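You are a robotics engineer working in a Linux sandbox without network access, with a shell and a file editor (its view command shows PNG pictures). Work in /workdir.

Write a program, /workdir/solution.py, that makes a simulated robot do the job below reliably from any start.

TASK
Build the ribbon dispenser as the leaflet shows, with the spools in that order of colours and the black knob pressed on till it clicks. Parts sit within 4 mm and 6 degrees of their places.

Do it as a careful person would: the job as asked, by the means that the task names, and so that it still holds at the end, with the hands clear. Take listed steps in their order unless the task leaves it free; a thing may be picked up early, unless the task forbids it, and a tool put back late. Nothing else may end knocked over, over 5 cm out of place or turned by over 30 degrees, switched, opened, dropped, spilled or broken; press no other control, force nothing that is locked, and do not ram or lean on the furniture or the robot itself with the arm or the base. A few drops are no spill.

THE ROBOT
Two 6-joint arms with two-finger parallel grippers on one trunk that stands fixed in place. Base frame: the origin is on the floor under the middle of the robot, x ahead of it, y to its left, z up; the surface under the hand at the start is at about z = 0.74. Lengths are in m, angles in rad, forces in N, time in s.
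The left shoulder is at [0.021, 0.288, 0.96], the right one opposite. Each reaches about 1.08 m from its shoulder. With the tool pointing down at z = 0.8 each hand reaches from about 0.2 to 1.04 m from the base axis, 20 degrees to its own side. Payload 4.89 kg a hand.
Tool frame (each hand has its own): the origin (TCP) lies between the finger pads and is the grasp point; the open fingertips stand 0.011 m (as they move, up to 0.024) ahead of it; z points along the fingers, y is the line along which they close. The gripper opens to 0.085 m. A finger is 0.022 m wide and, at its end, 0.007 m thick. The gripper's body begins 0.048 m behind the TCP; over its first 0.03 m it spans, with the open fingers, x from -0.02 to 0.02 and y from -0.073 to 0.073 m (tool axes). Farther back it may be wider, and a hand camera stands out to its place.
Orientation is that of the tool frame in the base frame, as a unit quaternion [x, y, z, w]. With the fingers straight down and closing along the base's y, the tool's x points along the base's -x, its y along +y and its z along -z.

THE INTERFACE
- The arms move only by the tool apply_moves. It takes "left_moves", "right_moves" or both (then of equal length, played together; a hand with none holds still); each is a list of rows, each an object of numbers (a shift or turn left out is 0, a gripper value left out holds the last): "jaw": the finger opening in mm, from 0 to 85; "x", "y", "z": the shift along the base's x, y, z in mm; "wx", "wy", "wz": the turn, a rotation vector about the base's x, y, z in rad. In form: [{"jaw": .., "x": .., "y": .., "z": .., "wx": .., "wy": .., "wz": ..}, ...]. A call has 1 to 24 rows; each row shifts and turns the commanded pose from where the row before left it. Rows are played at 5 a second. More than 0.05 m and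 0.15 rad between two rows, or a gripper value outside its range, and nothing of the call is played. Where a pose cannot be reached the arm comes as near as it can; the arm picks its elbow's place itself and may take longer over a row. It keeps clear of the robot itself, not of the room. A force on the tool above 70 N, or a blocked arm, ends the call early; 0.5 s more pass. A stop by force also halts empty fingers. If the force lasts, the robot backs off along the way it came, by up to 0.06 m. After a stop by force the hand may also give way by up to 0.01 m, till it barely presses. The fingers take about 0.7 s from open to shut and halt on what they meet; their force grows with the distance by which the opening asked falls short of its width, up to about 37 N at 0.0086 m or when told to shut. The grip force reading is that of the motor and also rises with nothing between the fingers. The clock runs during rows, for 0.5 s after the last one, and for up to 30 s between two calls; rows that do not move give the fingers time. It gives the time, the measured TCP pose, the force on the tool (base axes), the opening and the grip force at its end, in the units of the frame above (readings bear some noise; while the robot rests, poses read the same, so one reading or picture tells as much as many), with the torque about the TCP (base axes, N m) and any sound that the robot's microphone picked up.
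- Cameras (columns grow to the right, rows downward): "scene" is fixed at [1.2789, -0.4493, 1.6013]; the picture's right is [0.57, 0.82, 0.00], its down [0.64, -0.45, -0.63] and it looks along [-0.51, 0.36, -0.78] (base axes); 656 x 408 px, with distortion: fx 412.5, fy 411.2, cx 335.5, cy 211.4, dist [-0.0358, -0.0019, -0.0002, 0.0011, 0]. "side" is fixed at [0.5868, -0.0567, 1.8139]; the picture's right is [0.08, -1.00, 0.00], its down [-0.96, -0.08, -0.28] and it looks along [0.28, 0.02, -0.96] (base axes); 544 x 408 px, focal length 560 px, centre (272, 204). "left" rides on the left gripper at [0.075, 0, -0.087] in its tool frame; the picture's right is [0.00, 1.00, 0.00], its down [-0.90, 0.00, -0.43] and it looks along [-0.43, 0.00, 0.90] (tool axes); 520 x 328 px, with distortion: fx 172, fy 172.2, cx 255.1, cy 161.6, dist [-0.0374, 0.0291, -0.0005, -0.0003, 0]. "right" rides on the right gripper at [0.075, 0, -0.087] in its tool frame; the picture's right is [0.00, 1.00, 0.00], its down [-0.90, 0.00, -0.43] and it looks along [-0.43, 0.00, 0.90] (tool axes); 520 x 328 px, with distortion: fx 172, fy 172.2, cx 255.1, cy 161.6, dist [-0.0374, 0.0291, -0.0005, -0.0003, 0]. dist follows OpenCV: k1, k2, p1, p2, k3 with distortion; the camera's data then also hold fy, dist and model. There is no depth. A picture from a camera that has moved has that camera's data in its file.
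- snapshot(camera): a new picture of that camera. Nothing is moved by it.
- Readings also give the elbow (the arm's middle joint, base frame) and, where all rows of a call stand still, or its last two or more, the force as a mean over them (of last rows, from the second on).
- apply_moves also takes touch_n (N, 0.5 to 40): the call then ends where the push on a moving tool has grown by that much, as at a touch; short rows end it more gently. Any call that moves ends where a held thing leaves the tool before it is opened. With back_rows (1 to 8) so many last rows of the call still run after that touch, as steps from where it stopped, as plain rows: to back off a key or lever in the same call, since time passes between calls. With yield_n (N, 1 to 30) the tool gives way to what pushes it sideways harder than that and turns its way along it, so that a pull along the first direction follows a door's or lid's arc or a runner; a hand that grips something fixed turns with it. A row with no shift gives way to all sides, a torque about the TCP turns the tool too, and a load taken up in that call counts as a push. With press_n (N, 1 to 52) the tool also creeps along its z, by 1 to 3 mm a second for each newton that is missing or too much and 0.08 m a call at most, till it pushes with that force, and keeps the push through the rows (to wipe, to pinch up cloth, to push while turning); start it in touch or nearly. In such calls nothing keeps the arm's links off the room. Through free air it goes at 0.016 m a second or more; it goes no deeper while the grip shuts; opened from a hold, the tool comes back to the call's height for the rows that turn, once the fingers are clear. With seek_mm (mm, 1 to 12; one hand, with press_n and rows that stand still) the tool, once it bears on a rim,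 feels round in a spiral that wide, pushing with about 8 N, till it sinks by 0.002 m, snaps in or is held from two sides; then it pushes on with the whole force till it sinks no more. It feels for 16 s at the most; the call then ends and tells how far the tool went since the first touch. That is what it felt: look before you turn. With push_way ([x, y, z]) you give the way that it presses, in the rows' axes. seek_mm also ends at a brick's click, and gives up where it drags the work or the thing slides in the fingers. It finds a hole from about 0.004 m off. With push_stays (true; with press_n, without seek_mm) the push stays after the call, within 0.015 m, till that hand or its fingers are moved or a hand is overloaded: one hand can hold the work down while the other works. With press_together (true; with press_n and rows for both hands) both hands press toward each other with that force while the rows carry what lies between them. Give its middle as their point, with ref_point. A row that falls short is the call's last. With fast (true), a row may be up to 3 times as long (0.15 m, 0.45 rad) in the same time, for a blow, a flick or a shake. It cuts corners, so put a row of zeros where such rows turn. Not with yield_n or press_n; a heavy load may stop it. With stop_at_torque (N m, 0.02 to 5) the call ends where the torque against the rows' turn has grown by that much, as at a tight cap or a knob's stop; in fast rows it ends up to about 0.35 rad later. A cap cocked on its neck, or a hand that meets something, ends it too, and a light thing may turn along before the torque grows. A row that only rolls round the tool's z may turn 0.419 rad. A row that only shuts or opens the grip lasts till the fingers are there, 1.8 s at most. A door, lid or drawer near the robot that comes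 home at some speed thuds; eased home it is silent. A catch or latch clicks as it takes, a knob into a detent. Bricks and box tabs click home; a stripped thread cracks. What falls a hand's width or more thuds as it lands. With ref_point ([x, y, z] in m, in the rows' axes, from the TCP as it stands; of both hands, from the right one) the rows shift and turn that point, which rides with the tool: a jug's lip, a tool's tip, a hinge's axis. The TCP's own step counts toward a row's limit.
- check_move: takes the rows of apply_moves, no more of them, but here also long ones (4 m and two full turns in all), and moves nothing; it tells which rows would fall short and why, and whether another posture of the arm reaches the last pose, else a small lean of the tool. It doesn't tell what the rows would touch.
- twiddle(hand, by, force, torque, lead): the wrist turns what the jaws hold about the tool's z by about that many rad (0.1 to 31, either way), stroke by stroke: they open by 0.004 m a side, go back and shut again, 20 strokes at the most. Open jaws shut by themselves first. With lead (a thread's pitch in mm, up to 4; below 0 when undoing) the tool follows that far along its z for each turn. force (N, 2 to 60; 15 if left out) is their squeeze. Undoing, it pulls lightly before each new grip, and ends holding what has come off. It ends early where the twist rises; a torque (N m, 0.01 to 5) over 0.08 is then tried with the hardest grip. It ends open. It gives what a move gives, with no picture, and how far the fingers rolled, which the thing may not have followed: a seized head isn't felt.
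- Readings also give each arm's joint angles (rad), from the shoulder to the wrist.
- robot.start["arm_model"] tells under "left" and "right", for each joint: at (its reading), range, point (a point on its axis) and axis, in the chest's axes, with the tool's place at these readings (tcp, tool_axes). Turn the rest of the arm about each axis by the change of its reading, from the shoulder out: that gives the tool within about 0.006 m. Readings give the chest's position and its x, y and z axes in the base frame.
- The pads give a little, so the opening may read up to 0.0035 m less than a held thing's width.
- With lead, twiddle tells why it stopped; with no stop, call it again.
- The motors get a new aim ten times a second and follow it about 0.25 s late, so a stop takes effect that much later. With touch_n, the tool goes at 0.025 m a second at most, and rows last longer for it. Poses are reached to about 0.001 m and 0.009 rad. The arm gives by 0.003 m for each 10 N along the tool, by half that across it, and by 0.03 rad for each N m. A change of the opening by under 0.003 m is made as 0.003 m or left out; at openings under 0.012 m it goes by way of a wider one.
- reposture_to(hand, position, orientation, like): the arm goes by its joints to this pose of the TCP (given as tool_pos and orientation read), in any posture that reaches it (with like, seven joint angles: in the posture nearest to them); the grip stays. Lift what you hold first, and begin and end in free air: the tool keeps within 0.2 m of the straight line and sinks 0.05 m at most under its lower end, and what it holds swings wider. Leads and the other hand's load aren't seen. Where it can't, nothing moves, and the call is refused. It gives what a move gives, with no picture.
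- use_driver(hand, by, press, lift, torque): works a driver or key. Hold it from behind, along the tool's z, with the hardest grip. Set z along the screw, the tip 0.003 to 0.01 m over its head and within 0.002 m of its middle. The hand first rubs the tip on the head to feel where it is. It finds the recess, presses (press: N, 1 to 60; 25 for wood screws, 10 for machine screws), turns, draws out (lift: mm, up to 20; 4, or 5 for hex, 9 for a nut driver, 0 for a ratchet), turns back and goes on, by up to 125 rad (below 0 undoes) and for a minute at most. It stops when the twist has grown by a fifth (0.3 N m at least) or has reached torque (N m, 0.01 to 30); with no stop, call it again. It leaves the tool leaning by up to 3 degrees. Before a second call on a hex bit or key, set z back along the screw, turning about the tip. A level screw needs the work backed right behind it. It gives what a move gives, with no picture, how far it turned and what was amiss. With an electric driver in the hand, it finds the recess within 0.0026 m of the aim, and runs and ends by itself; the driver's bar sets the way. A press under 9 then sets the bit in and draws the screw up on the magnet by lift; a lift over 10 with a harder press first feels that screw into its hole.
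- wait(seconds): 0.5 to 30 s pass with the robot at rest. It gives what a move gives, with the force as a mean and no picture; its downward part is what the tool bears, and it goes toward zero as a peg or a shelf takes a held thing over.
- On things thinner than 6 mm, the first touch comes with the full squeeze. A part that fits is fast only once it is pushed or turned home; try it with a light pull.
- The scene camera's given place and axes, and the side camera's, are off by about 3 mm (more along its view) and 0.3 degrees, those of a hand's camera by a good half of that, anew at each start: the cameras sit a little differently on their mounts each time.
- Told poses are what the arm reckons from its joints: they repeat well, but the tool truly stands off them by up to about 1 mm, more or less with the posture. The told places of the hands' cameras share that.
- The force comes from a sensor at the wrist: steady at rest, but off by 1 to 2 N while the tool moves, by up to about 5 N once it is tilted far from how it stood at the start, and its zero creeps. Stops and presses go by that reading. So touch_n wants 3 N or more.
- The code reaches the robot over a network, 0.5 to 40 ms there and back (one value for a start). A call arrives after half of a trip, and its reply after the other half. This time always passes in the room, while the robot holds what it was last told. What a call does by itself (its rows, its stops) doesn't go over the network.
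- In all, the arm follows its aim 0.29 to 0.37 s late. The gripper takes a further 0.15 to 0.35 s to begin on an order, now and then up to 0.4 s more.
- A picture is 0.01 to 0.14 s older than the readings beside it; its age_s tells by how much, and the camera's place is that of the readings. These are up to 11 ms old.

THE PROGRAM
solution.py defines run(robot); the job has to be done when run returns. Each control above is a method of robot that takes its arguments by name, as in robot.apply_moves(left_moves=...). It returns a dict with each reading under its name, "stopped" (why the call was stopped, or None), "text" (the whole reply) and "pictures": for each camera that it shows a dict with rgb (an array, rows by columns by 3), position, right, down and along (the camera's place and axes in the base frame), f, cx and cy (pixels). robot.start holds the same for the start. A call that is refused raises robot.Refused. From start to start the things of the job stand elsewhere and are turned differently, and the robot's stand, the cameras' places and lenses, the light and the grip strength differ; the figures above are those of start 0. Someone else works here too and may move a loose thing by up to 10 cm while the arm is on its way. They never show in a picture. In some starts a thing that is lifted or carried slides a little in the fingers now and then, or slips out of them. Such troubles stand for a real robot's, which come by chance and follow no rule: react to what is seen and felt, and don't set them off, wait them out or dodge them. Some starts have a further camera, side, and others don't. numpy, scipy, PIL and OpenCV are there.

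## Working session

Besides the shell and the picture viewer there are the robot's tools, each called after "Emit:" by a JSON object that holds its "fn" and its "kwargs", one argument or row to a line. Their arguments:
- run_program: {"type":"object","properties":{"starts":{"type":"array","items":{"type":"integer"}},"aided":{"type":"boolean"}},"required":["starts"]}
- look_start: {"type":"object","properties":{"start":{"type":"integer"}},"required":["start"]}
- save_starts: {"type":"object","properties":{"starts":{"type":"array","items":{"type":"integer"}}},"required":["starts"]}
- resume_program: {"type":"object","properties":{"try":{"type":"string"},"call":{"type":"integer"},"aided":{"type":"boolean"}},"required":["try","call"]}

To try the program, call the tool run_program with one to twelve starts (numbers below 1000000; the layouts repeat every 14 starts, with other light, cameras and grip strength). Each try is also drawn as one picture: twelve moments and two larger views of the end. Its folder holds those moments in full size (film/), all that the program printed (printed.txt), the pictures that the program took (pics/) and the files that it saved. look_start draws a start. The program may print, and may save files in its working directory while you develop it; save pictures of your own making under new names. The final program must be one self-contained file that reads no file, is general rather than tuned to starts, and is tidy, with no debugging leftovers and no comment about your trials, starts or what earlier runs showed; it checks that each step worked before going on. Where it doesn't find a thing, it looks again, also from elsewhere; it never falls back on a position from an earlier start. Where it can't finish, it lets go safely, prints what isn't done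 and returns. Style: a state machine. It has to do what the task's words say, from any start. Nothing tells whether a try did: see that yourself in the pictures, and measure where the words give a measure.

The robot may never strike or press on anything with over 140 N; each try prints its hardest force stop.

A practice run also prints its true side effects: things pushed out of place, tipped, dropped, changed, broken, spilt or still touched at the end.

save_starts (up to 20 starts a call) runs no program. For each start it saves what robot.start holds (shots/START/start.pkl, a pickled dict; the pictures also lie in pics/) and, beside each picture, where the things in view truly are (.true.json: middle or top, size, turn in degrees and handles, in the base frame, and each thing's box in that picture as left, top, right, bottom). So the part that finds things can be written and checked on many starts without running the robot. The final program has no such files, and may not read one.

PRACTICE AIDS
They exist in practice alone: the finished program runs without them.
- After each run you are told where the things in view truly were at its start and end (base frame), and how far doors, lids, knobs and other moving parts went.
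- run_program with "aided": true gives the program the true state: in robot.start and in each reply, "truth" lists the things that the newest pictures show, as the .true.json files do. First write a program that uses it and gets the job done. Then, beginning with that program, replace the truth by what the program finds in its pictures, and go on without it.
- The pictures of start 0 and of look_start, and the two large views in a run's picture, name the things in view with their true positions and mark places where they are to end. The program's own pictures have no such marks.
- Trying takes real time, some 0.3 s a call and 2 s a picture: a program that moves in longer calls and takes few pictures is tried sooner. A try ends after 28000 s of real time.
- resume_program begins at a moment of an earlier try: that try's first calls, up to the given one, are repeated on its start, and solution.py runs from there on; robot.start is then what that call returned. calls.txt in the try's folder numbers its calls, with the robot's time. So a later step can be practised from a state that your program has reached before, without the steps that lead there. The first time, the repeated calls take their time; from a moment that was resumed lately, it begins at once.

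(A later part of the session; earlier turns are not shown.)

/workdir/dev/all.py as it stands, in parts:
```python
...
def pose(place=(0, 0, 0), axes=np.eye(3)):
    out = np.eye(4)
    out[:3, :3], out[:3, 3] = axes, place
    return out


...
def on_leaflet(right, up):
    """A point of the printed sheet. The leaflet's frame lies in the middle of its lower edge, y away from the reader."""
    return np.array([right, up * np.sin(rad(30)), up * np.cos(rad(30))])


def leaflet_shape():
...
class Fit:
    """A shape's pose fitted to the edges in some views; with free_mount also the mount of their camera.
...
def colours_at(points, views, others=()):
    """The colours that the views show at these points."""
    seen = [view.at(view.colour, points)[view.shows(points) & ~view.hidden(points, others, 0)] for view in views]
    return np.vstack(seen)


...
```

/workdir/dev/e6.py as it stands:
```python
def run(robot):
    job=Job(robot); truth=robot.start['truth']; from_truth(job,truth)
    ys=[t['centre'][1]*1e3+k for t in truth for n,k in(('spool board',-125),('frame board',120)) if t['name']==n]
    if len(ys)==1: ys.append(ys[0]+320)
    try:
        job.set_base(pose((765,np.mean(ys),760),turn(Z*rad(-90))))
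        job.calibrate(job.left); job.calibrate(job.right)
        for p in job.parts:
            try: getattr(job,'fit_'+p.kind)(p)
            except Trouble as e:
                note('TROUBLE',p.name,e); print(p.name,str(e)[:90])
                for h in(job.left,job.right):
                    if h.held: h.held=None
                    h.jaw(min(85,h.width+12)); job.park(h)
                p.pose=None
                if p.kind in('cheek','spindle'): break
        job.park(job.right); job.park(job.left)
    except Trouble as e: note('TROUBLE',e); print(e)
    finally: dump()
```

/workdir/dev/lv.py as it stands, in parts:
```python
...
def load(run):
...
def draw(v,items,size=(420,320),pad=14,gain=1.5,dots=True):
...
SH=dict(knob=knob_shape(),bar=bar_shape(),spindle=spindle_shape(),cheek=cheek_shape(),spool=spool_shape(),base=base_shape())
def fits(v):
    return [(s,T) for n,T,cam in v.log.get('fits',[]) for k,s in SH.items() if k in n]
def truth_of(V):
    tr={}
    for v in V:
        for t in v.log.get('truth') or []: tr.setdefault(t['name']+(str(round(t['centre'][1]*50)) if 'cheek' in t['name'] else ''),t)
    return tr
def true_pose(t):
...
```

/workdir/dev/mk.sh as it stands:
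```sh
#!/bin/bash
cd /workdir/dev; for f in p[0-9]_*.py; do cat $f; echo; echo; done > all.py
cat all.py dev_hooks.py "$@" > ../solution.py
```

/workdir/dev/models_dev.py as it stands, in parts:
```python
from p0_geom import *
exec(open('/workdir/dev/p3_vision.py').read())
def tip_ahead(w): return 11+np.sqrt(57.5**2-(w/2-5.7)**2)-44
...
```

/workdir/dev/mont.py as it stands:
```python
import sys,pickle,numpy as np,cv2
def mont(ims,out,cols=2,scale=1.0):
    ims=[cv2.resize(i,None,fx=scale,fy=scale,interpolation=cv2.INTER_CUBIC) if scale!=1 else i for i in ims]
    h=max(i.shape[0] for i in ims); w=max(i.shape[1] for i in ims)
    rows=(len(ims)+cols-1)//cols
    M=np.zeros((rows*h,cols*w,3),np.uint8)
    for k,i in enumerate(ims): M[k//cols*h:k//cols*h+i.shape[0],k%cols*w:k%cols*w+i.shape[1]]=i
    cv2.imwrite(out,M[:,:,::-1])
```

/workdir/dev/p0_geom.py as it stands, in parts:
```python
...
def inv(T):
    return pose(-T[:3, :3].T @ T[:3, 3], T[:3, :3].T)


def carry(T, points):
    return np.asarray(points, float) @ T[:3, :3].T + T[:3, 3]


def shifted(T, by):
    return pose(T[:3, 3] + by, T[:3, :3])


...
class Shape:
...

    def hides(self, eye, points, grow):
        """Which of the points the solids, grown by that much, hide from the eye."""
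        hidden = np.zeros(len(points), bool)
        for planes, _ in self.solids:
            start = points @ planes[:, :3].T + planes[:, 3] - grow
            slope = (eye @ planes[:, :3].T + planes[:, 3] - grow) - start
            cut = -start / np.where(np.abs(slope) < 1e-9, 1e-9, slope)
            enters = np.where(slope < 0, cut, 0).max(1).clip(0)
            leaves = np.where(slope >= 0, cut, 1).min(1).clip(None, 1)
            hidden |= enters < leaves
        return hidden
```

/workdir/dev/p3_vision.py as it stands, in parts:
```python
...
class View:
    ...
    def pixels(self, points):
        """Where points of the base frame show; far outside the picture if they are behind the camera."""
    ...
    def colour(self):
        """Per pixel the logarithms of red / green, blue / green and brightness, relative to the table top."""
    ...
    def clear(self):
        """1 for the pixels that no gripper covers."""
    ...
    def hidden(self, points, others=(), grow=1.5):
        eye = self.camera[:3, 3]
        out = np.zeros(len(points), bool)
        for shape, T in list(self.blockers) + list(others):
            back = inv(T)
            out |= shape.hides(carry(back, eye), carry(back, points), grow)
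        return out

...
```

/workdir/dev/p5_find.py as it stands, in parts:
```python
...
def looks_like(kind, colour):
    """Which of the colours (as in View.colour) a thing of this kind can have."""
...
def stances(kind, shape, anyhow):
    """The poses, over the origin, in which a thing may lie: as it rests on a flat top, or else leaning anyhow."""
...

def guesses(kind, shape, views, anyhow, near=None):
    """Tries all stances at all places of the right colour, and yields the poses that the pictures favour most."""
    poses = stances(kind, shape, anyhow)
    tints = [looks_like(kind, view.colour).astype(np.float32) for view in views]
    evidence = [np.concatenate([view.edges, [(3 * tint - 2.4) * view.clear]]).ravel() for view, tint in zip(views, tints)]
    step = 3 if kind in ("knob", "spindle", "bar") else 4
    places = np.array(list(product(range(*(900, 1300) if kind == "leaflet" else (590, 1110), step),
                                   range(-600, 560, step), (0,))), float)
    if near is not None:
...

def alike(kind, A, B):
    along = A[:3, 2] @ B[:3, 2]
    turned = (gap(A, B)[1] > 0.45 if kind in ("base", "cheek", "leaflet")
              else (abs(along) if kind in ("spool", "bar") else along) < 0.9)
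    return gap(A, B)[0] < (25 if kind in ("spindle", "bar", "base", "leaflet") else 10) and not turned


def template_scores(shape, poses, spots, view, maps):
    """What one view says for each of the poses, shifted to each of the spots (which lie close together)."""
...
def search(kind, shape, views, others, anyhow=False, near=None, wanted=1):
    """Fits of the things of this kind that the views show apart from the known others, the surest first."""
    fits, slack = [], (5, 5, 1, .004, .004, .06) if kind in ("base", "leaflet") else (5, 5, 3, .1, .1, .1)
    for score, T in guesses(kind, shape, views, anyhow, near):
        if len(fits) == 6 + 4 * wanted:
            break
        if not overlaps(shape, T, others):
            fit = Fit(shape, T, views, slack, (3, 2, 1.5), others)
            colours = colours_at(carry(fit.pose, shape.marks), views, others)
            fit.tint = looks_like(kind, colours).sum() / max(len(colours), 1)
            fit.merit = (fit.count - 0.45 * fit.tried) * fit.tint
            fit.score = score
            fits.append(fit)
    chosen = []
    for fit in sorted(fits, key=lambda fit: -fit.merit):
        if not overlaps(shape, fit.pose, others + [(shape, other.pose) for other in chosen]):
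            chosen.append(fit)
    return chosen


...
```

View /workdir/v/a.png

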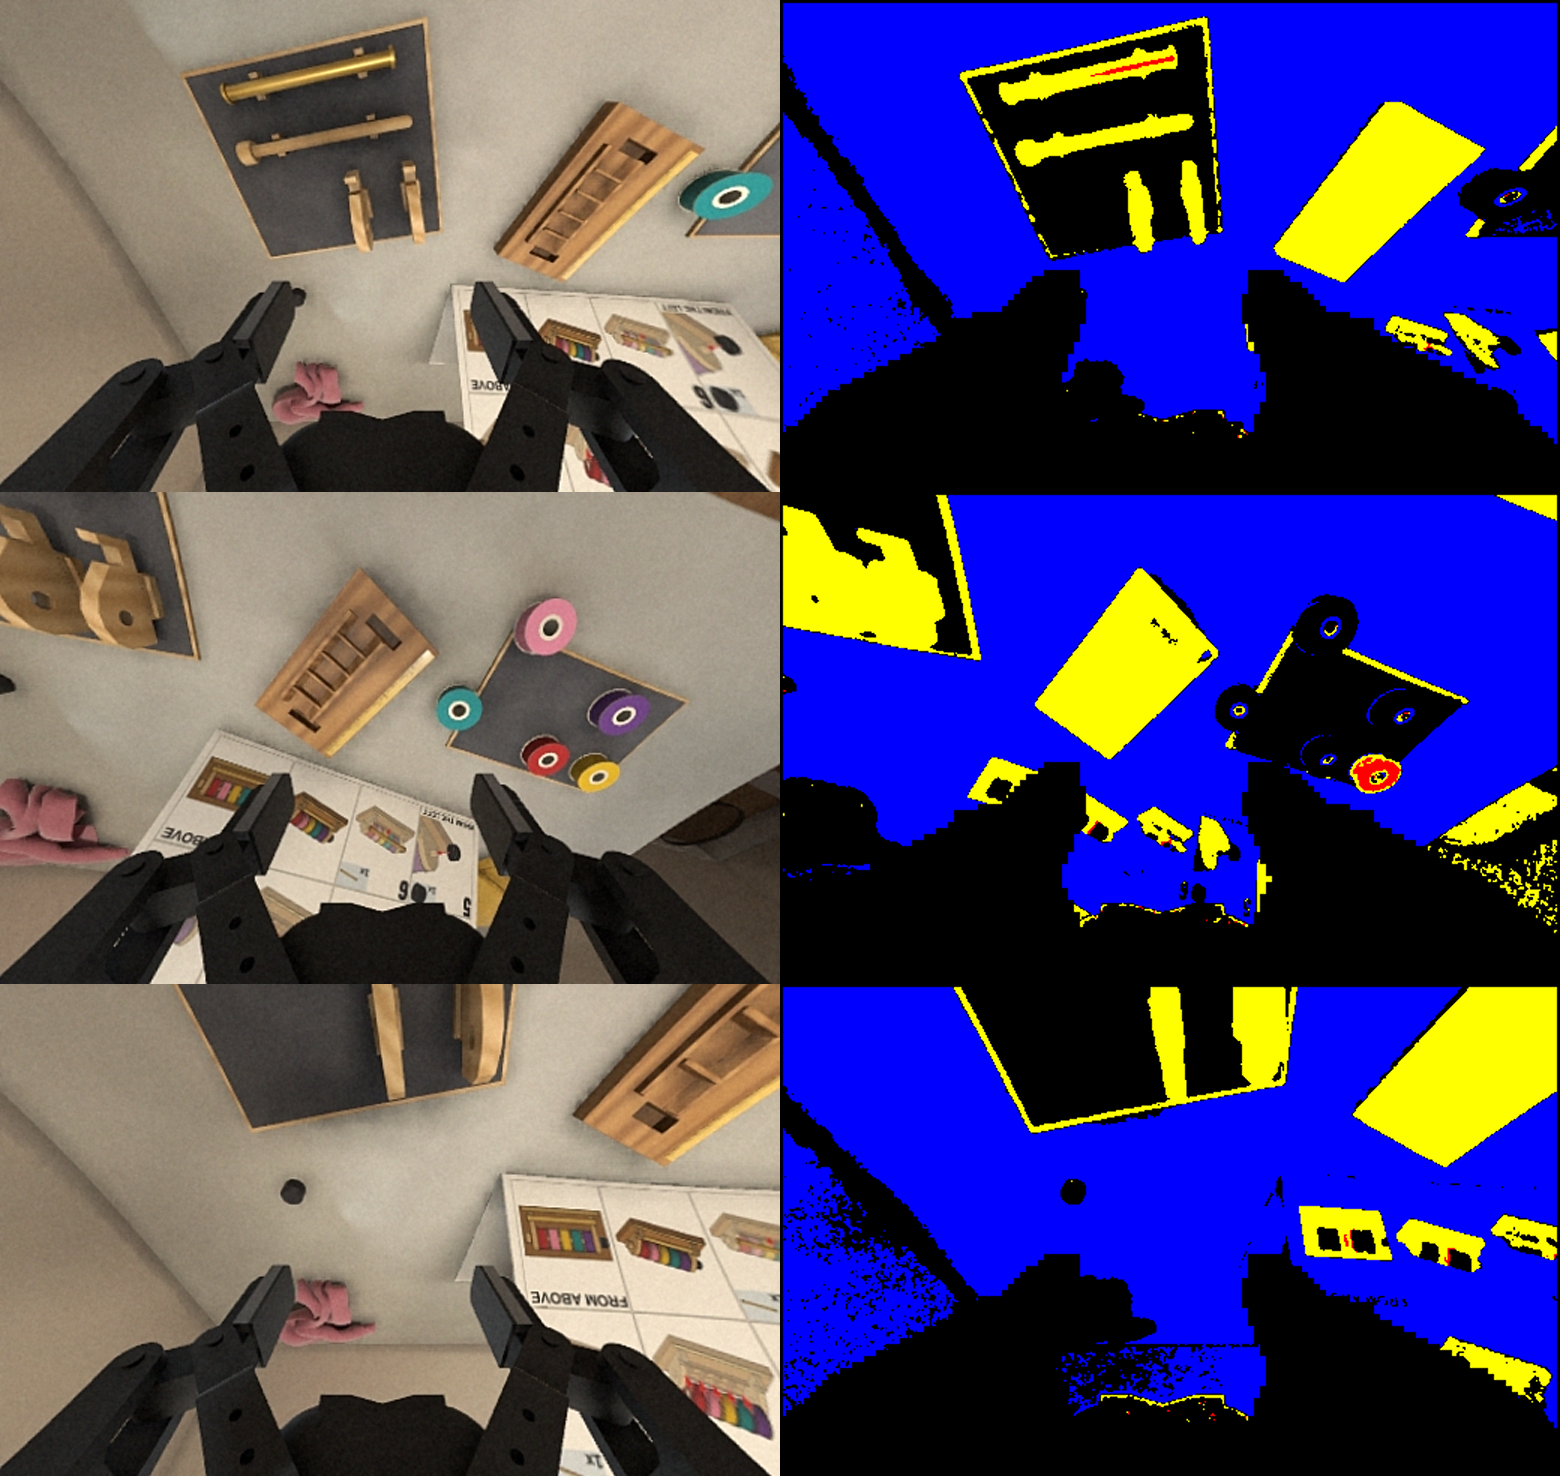

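```bash
cd /workdir/dev; python3 - <<'E'
s=open('p5_find.py').read()
a=s.index('def guesses'); b=s.index('def alike')
s=s[:a]+'''def likely_places(kind, heights, views, others, near):
    """The places over which, at one of these heights, most views show the kind's colour."""
    step = 3 if kind in ("knob", "spindle", "bar") else 4
    places = np.array(list(product(range(*(900, 1300) if kind == "leaflet" else (590, 1110), step),
                                   range(-600, 560, step), (0,))), float)
    if near is not None:
        places = places[np.linalg.norm((places - near)[:, :2], axis=1) < 140]
    size = 15 if kind in ("spool", "base", "leaflet") else 5
    tints = [cv2.blur(looks_like(kind, view.colour).astype(np.float32), (size, size)) for view in views]
    likely = np.zeros(len(places), bool)
    for height in heights:
        votes = np.zeros((2, len(places)))
        for view, tint in zip(views, tints):
            column, row = np.clip(view.pixels(places + height * Z), 0, np.array(tint.shape[::-1]) - 1).round().astype(int).T
            vote = view.clear[row, column] * [tint[row, column] > 0.3, np.ones(len(places))]
            tinted = np.flatnonzero(vote[0])
            vote[:, tinted[view.hidden(places[tinted] + height * Z, others, 0)]] = 0
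            votes += vote
        likely |= votes[0] > 0.6 * votes[1]
    return places[likely]


def guesses(kind, shape, views, others, anyhow, near):
    """Tries all stances at all places of the right colour, and yields the poses that the pictures favour most."""
    poses, found, told = stances(kind, shape, anyhow), [], []
    heights = np.unique(((poses[:, 2, :3] @ shape.marks.mean(0) + poses[:, 2, 3]) / 8).round()) * 8
    places = likely_places(kind, heights, views, others, near)
    evidence = [np.concatenate([view.edges, np.float32([(3 * looks_like(kind, view.colour) - 2.4) * view.clear])]).ravel()
                for view in views]
    tiles, tile_of = np.unique(places // 40, axis=0, return_inverse=True)
    for number in range(len(tiles)):
        spots = places[tile_of.ravel() == number]
        for batch in np.array_split(poses, 1 + len(poses) // 400):
            scores = sum(template_scores(shape, batch, spots, view, maps) for view, maps in zip(views, evidence))
            for k in np.argsort(-scores.max(0))[:12]:
                found.append((scores[:, k].max(), shifted(batch[k], spots[scores[:, k].argmax()])))
    for score, T in sorted(found, key=lambda entry: -entry[0]):
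        if score > 0 and not any(alike(kind, T, other) for other in told):
            told.append(T)
            yield score, T


'''+s[b:]
s=s.replace('guesses(kind, shape, views, anyhow, near):\n        if len','guesses(kind, shape, views, others, anyhow, near):\n        if len')
open('p5_find.py','w').write(s)
s=open('p3_vision.py').read()
s=s.replace('''            back = inv(T)
            out |= shape.hides(carry(back, eye), carry(back, points), grow)
''','''            back = inv(T)
            out |= shape.hides(carry(back, eye), carry(back, points), grow)
''')
open('p3_vision.py','w').write(s)
s=open('p0_geom.py').read()
a=s.index('    def hides')
s=s[:a]+'''    def hides(self, eye, points, grow):
        """Which of the points the solids, grown by that much, hide from the eye."""
        hidden, rays = np.zeros(len(points), bool), eye - points
        passing = points + rays * np.clip(-(points * rays).sum(1) / (rays * rays).sum(1), 0, 1)[:, None]
        near = np.flatnonzero(np.linalg.norm(passing, axis=1) < self.radius + 2 * abs(grow))
        for planes, _ in self.solids if len(near) else ():
            start = points[near] @ planes[:, :3].T + planes[:, 3] - grow
            slope = (eye @ planes[:, :3].T + planes[:, 3] - grow) - start
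            cut = -start / np.where(np.abs(slope) < 1e-9, 1e-9, slope)
            enters = np.where(slope < 0, cut, 0).max(1).clip(0)
            leaves = np.where(slope >= 0, cut, 1).min(1).clip(None, 1)
            hidden[near] |= enters < leaves
        return hidden
'''
open('p0_geom.py','w').write(s)
E
./mk.sh e6.py; (./py tf.py spindle,bar,cheek,knob 005_start3 005_start1 005_start2 005_start7 > /tmp/o1 &  ./py tf.py spindle,bar,cheek,knob 005_start4 005_start9 005_start10 005_start13 > /tmp/o2; wait); cat /tmp/o1 /tmp/o2
```

```text
start3 cheek 23s 1mm 1° s0.92 n550 t1.00 sc70 | 2mm 1° s0.79 n353 t1.00 sc49 | NEXT 523mm 176° s0.40 n117 t0.00 sc42
start3 spindle 9s 3mm 2° s0.93 n240 t1.00 sc25 | NEXT 55mm 177° s0.74 n193 t0.58 sc17
start3 bar 11s 3mm 1° s0.78 n195 t1.00 sc23 | NEXT 916mm 80° s0.47 n269 t0.85 sc15
start3 knob 3s 2mm 1° s0.87 n435 t1.00 sc44 | NEXT 718mm 91° s0.54 n237 t1.00 sc23
start1 cheek 22s 2mm 1° s0.87 n694 t1.00 sc81 | 2mm 1° s0.88 n666 t1.00 sc84 | NEXT 103mm 175° s0.82 n257 t1.00 sc39
start1 spindle 7s 2mm 1° s0.91 n413 t1.00 sc52 | NEXT 539mm 177° s0.42 n218 t0.00 sc32
start1 bar 12s 56mm 2° s0.71 n131 t0.00 sc39 | NEXT 531mm 2° s0.39 n197 t0.00 sc29
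start1 knob 5s 1mm 1° s0.85 n784 t1.00 sc78 | NEXT 304mm 86° s0.80 n136 t1.00 sc25
start2 cheek 21s 5mm 0° s0.77 n612 t1.00 sc84 | 5mm 0° s0.74 n578 t1.00 sc87 | NEXT 92mm 176° s0.82 n232 t1.00 sc37
start2 spindle 7s 5mm 1° s0.75 n293 t1.00 sc44 | NEXT 35mm 1° s0.54 n239 t0.82 sc24
start2 bar 11s 5mm 1° s0.46 n122 t1.00 sc27 | NEXT 39mm 1° s0.48 n120 t0.00 sc16
start2 knob 3s 51mm 87° s0.90 n122 t1.00 sc25 | NEXT 49mm 87° s0.82 n116 t1.00 sc25
start7 cheek 20s 4mm 1° s0.75 n620 t1.00 sc86 | 4mm 0° s0.69 n622 t1.00 sc79 | NEXT 146mm 176° s0.52 n175 t1.00 sc46
start7 spindle 6s 3mm 0° s0.74 n649 t1.00 sc105 | NEXT 56mm 1° s0.55 n242 t0.95 sc40
start7 bar 9s 3mm 3° s0.63 n284 t1.00 sc49 | NEXT 44mm 3° s0.37 n164 t0.00 sc33
start7 knob 3s 4mm 23° s0.70 n513 t0.97 sc53 | NEXT 229mm 84° s0.53 n214 t0.62 sc42
start4 cheek 18s 2mm 0° s0.87 n638 t0.98 sc80 | 2mm 1° s0.82 n494 t1.00 sc70 | NEXT 94mm 173° s0.68 n199 t0.95 sc33
start4 spindle 5s 1mm 1° s0.83 n290 t1.00 sc34 | NEXT 56mm 5° s0.44 n113 t0.92 sc17
start4 bar 8s 3mm 1° s0.62 n157 t1.00 sc24 | NEXT 58mm 1° s0.47 n81 t0.00 sc23
start4 knob 2s 4mm 9° s0.58 n249 t1.00 sc18 | NEXT 191mm 81° s0.89 n116 t1.00 sc22
start9 cheek 19s 1mm 1° s0.84 n719 t1.00 sc86 | 1mm 1° s0.86 n693 t1.00 sc89 | NEXT 143mm 174° s0.39 n95 t0.81 sc32
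start9 spindle 6s 1mm 0° s0.86 n572 t1.00 sc77 | NEXT 588mm 177° s0.32 n179 t0.16 sc30
start9 bar 10s 2mm 1° s0.52 n205 t1.00 sc42 | NEXT 516mm 3° s0.33 n207 t0.47 sc42
start9 knob 4s 5mm 91° s0.60 n623 t1.00 sc67 | NEXT 298mm 94° s0.73 n244 t1.00 sc41
start10 cheek 25s 4mm 1° s0.78 n624 t1.00 sc84 | 4mm 0° s0.73 n596 t1.00 sc85 | NEXT 98mm 180° s0.42 n184 t0.77 sc37
start10 spindle 8s 5mm 1° s0.80 n540 t1.00 sc73 | NEXT 56mm 2° s0.51 n169 t1.00 sc26
start10 bar 11s 4mm 1° s0.52 n180 t1.00 sc34 | NEXT 40mm 4° s0.34 n85 t0.00 sc19
start10 knob 4s 4mm 1° s0.68 n345 t1.00 sc28 | NEXT 210mm 85° s0.58 n168 t0.53 sc29
start13 cheek 17s 2mm 0° s0.86 n611 t1.00 sc79 | 2mm 1° s0.86 n544 t1.00 sc71
start13 spindle 6s 2mm 1° s0.88 n282 t1.00 sc35 | NEXT 56mm 178° s0.68 n172 t1.00 sc22
start13 bar 10s 3mm 1° s0.82 n205 t1.00 sc27 | NEXT 203mm 84° s0.54 n187 t1.00 sc33
start13 knob 3s 3mm 1° s0.92 n275 t1.00 sc36 | NEXT 288mm 84° s0.91 n118 t1.00 sc22
```

```bash
cd /workdir/dev; cat > /tmp/a.py <<'E'
exec(open('/workdir/dev/lv.py').read())
import glob,json
np.set_printoptions(precision=2)
L=leaflet_shape()
for r in (1,2,3,4,7,9,10,13):
    V=load('005_start%d'%r); tr=truth_of(V)
    k,T=true_pose(tr['leaflet']); T=pose((T[:3,3]-96*T[:3,1])*[1,1,0]+740*Z,T[:3,:3])
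    f=Fit(L,T,V[3:5],(5,5,1,.004,.004,.06),(4,3,2,1.5))
    B=[np.median(colours_at(carry(f.pose,[on_leaflet(152+12.2*k+a,75+b) for a in(-2,0,2) for b in(-6,0,6)]),V[3:5]),0) for k in range(-2,3)]
    S=[]
    for n in('purple','teal','yellow','pink','red'):
        T=true_pose(tr[n+' satin spool'])[1]; S.append(np.median(colours_at(carry(T,SH['spool'].marks),V),0))
    print(r,'%.2f'%f.share,'L',*B); print('       S',*S)
    D=np.linalg.norm((np.array(S)[:,None]-np.array(B))[...,:2],axis=2); print('       near',D.argmin(1),np.sort(D,1)[:,0],np.sort(D,1)[:,1])
seen={}
for f in glob.glob('/workdir/shots/*/**/*.true.json',recursive=True):
    d=json.load(open(f)); d=d if isinstance(d,list) else d['things']
    for t in d:
        if not any(k in t['name'] for k in('spool','cheek','spindle','guide','knob','base','board','leaflet')): seen[(t['name'],tuple(t['centre']))]=t.get('size')
print(sorted(seen.items(),key=lambda e:e[0][1][0])[:14],len(seen))
E
./py /tmp/a.py
```

```text
1 0.79 L [ 0.29  0.36 -1.  ] [-0.49 -0.03 -0.97] [ 0.21 -0.74 -0.65] [ 0.43  0.09 -0.51] [nan nan nan]
       S [ 0.38  0.66 -0.42] [-0.93  0.07 -0.48] [ 0.12 -0.79 -0.06] [0.41 0.19 0.05] [ 0.85  0.01 -0.56]
       near [4 4 4 4 4] [0.31 0.46 0.1  0.1  0.42] [0.56 1.26 0.94 0.2  0.65]
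2 0.77 L [ 0.32  0.45 -0.86] [-0.58 -0.01 -0.84] [ 0.21 -0.83 -0.53] [ 0.44  0.11 -0.37] [ 0.85 -0.05 -0.97]
       S [ 0.37  0.64 -0.53] [-0.77  0.05 -0.49] [ 0.16 -0.94 -0.29] [ 0.37  0.15 -0.07] [ 0.85  0.   -0.62]
       near [0 1 2 3 4] [0.2  0.2  0.12 0.08 0.06] [0.54 1.16 1.09 0.3  0.43]
3 0.84 L [ 0.34  0.49 -0.81] [-0.69 -0.01 -0.82] [ 0.2 -0.9 -0.5] [ 0.45  0.13 -0.33] [ 0.91 -0.03 -0.92]
       S [ 0.38  0.65 -0.46] [-0.91  0.06 -0.41] [ 0.17 -1.14 -0.32] [0.41 0.18 0.11] [ 1.03  0.02 -0.63]
       near [0 1 2 3 4] [0.16 0.23 0.24 0.06 0.13] [0.52 1.32 1.3  0.32 0.59]
4 0.79 L [ 0.33  0.46 -0.79] [-0.59  0.   -0.75] [ 0.2  -0.87 -0.48] [ 0.41  0.13 -0.28] [ 0.86 -0.04 -0.89]
       S [ 0.33  0.57 -0.5 ] [-0.85  0.06 -0.47] [ 0.07 -0.72 -0.23] [ 0.28  0.16 -0.01] [ 0.88  0.03 -0.59]
       near [0 1 2 3 4] [0.11 0.26 0.19 0.14 0.08] [0.45 1.24 0.92 0.31 0.48]
7 0.79 L [ 0.29  0.46 -0.66] [-0.58  0.01 -0.65] [ 0.19 -0.72 -0.33] [ 0.41  0.14 -0.17] [ 0.79 -0.05 -0.79]
       S [ 0.38  0.67 -0.49] [-0.78  0.06 -0.53] [ 0.15 -0.97 -0.2 ] [ 0.43  0.2  -0.06] [ 0.67  0.03 -0.54]
       near [0 1 2 3 4] [0.22 0.21 0.26 0.06 0.15] [0.53 1.14 1.12 0.3  0.28]
9 0.83 L [ 0.31  0.45 -0.7 ] [-0.61  0.01 -0.68] [ 0.19 -0.79 -0.35] [ 0.41  0.12 -0.2 ] [ 0.84 -0.02 -0.84]
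       S [ 0.38  0.65 -0.62] [-0.96  0.06 -0.47] [ 0.16 -0.88 -0.3 ] [0.35 0.17 0.06] [ 0.84 -0.   -0.73]
       near [0 1 2 3 4] [0.21 0.35 0.1  0.07 0.02] [0.53 1.32 1.03 0.28 0.45]
10 0.66 L [ 0.3   0.41 -0.69] [-0.56 -0.01 -0.65] [ 0.21 -0.81 -0.36] [ 0.44  0.12 -0.21] [nan nan nan]
       S [ 0.35  0.58 -0.52] [-0.69  0.07 -0.58] [ 0.1  -0.68 -0.28] [ 0.42  0.18 -0.35] [ 0.85  0.02 -0.82]
       near [4 4 4 4 4] [0.18 0.16 0.18 0.07 0.42] [0.48 1.04 0.86 0.26 0.67]
13 0.73 L [ 0.27  0.37 -0.8 ] [-0.68  0.   -0.72] [ 0.2  -0.84 -0.4 ] [ 0.42  0.13 -0.22] [ 0.88 -0.03 -0.86]
       S [ 0.4   0.65 -0.39] [-0.76  0.06 -0.46] [ 0.13 -0.96 -0.19] [0.37 0.19 0.08] [ 1.01  0.03 -0.64]
       near [0 1 2 3 4] [0.31 0.1  0.14 0.08 0.15] [0.53 1.08 1.13 0.21 0.6 ]
[] 0
numpy/_core/fromnumeric.py:3860: RuntimeWarning: Mean of empty slice.
  return _methods._mean(a, axis=axis, dtype=dtype,
numpy/_core/_methods.py:136: RuntimeWarning: invalid value encountered in divide
  ret = um.true_divide(
```

```bash
cd /workdir/dev; ls /workdir/shots | tr '\n' ' '; ls /workdir/shots/3 /workdir/shots/3/pics; cat > /tmp/a.py <<'E'
import glob,json
seen={}
for f in glob.glob('/workdir/shots/*/**/*.true.json',recursive=True):
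    d=json.load(open(f)); d=d if isinstance(d,list) else d['things']
    for t in d:
        if not any(k in t['name'] for k in('spool','cheek','spindle','guide','knob','base','board','leaflet')): seen[(t['name'],tuple(t['centre']))]=t.get('size')
print(len(seen))
import pickle
for r in glob.glob('/workdir/runs/00[578]*/log.pkl'):
    for l in pickle.load(open(r,'rb')):
        for t in l.get('truth') or []:
            if not any(k in t['name'] for k in('spool','cheek','spindle','guide','knob','base','board','leaflet')): seen[(t['name'],tuple(t['centre']))]=t.get('size')
print(sorted(k for k in seen))
E
./py /tmp/a.py; tail -22 /workdir/runs/008_start5/notes.txt | cut -c1-220
```

```text
0 1 10 11 12 13 2 3 4 5 6 7 8 9 /workdir/shots/3:
pics
start.pkl

/workdir/shots/3/pics:
000_left.json
000_left.png
000_left.true.json
000_right.json
000_right.png
000_right.true.json
000_scene.json
000_scene.png
000_scene.true.json
000_side.json
000_side.png
000_side.true.json
0
[('pink cloth', (1.247, -0.462, 0.755)), ('pink cloth', (1.247, -0.412, 0.755)), ('pink cloth', (1.247, -0.362, 0.755)), ('pink cloth', (1.297, -0.462, 0.755)), ('pink cloth', (1.297, -0.412, 0.755)), ('pink cloth', (1.297, -0.362, 0.755)), ('yellow t-shirt', (1.154, 0.323, 0.762)), ('yellow t-shirt', (1.154, 0.373, 0.762)), ('yellow t-shirt', (1.154, 0.423, 0.762)), ('yellow t-shirt', (1.204, 0.323, 0.762)), ('yellow t-shirt', (1.204, 0.373, 0.762)), ('yellow t-shirt', (1.204, 0.423, 0.762))]
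679 base share 0.80 n 382 at [762.5  11.7 760.3] v93 d [-1.1 -4.   2. ] [ 0.  -0.   0.1]
679 held guide bar share 0.69 n 218 at [734.3  15.8 811.4] v93 d [-0.2 -0.4 -1. ] [0.2 0.1 0.2]
681    settle [-0.1 -0.4  0.2]
682 base share 0.65 n 212 at [763.7  14.5 758.4] v94 d [ 0.2 -1.2  0.1] [ 0.  -0.  -0.1]
682 base share 0.86 n 319 at [763.6  11.1 758.5] v95 d [-0.1 -3.4  0.1] [-0.  -0.   0.1]
682 held guide bar share 0.68 n 219 at [734.4  16.  798.4] v95 d [0.2 0.4 0.5] [-1.  -0.1 -0.4]
684    settle [ 0.  -0.7 -0.5]
684    settle [-0.1 -0.8 -0.4]
685    settle [ 0.2  0.8 -0.2]
686    settle [-0.2 -0.6 -0.3]
687    settle [-0.3 -0.5 -0.3]
688    settle [-0.2  0.8 -0.2]
689 over [-0.4 -0.1 20.7] [-1.5  4.4 -6.9]
691 push 8 5.6 [ 1.  -0.   5.6] [2.3 1.1 0.2]
692 push 10 5.4 [0.9 0.2 5.4] [1.3 0.5 0.9]
692    ! ["right hand out of reach, approached as far as the arm can: row 3 (row 3: the arm would meet the robot's body; short by 0.0 m and 0.0 rad)", 'the right tool went since the first touch: [0.0007, -0.0001, -0.0004
710 seek 4.8 [ 1.4 -0.   4.8] [0.  4.8 6.7]
711 push 12 4.7 [ 1.8 -0.8  4.7] [1.7 2.7 0.6]
711    ! ["right hand out of reach, approached as far as the arm can: row 3 (row 3: the arm would meet the robot's body; short by 0.0 m and 0.0 rad)", 'the right tool went since the first touch: [-0.0011, -0.0012, -0.000
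728 seek 4.6 [ 0.3 -2.4  4.6] [ 4.8 -1.8  6.3]
728 again [ 0.3 -2.4  4.6]
730 TROUBLE guide bar the guide bar does not go into its place
```

```bash
cd /workdir/dev; grep -n "base share" /workdir/runs/008_start5/notes.txt | tail -22 | cut -c1-120; cat > /tmp/a.py <<'E'
exec(open('/workdir/dev/lv.py').read())
V=load('008_start5')
ims=[]
for i in (94,95):
    v=V[i]; F=fits(v); print(i,v.log['cam'],[n for n,_,_ in v.log['fits']],[t['centre'] for t in v.log['truth'] if 'base' in t['name']])
    ims.append(draw(v,F[:1],(700,480)))
mont(ims,'/workdir/v/a.png',2)
E
./py /tmp/a.py
```

```text
182:439 base share 0.00 n 0 at [764.1  15.6 759.3] v67 d [ 0. -0. -0.] [ 0.  0. -0.]
183:439 base share 0.85 n 498 at [764.3  14.6 759.6] v68 d [ 0.2 -1.   0.3] [-0.   0.1  0.3]
189:444 base share 0.00 n 0 at [764.3  14.3 759.6] v69 d [ 0.  -0.3 -0. ] [ 0.   0.  -0.1]
190:444 base share 0.85 n 516 at [764.2  14.8 759.4] v70 d [-0.1  0.2 -0.2] [ 0.   0.1 -0. ]
198:456 base share 0.78 n 93 at [765.1  15.4 759.9] v71 d [0.9 0.6 0.5] [-0.  0. -1.]
199:456 base share 0.85 n 503 at [764.   15.1 759.2] v72 d [-0.2  0.3 -0.3] [ 0.   0.1 -0.1]
217:512 base share 0.98 n 370 at [764.2  14.4 758.4] v78 d [ 0.2 -0.6 -0.8] [ 0.2 -0.   0.1]
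218:512 base share 0.84 n 475 at [764.6  15.6 759.8] v79 d [0.4 1.2 1.4] [-0.  -0.1 -0. ]
226:519 base share 0.99 n 375 at [764.   14.7 758.4] v80 d [-0.2  0.2 -0. ] [ 0.1 -0.  -0. ]
227:519 base share 0.84 n 467 at [764.4  15.6 760.1] v81 d [0.4 1.  1.7] [-0.1 -0.1  0. ]
250:578 base share 0.81 n 189 at [763.5  19.7 758.2] v84 d [-0.4  5.  -0.2] [ 0.  -0.   0.2]
251:578 base share 0.65 n 331 at [762.8  20.2 759.6] v85 d [-0.7  0.6  1.4] [-0.  -0.   0.1]
257:584 base share 0.61 n 210 at [763.6  17.3 758.1] v86 d [ 0.1 -2.3 -0.1] [ 0.   0.  -0.1]
258:584 base share 0.69 n 279 at [763.   20.1 759.3] v87 d [-0.6  2.7  1.2] [-0.  -0.   0.1]
277:637 base share 0.79 n 234 at [763.8  15.4 757.1] v88 d [ 0.2 -1.9 -1. ] [ 0.  -0.   0.1]
278:637 base share 0.80 n 380 at [763.   12.2 759.6] v89 d [-0.8 -3.2  2.5] [-0.  -0.   0.1]
282:641 base share 0.73 n 238 at [763.9  16.6 757.9] v90 d [0.1 1.2 0.8] [-0.   0.  -0.1]
283:641 base share 0.73 n 296 at [764.2  19.5 757.2] v91 d [ 0.3  2.9 -0.7] [-0.   0.   0.2]
298:679 base share 0.81 n 215 at [763.5  15.7 758.3] v92 d [-0.4 -0.9  0.3] [-0.  -0.   0.1]
299:679 base share 0.80 n 382 at [762.5  11.7 760.3] v93 d [-1.1 -4.   2. ] [ 0.  -0.   0.1]
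302:682 base share 0.65 n 212 at [763.7  14.5 758.4] v94 d [ 0.2 -1.2  0.1] [ 0.  -0.  -0.1]
303:682 base share 0.86 n 319 at [763.6  11.1 758.5] v95 d [-0.1 -3.4  0.1] [-0.  -0.   0.1]
94 right ['base'] [[0.763, 0.001, 0.755]]
95 left ['base', 'held guide bar'] [[0.763, 0.001, 0.755]]
```

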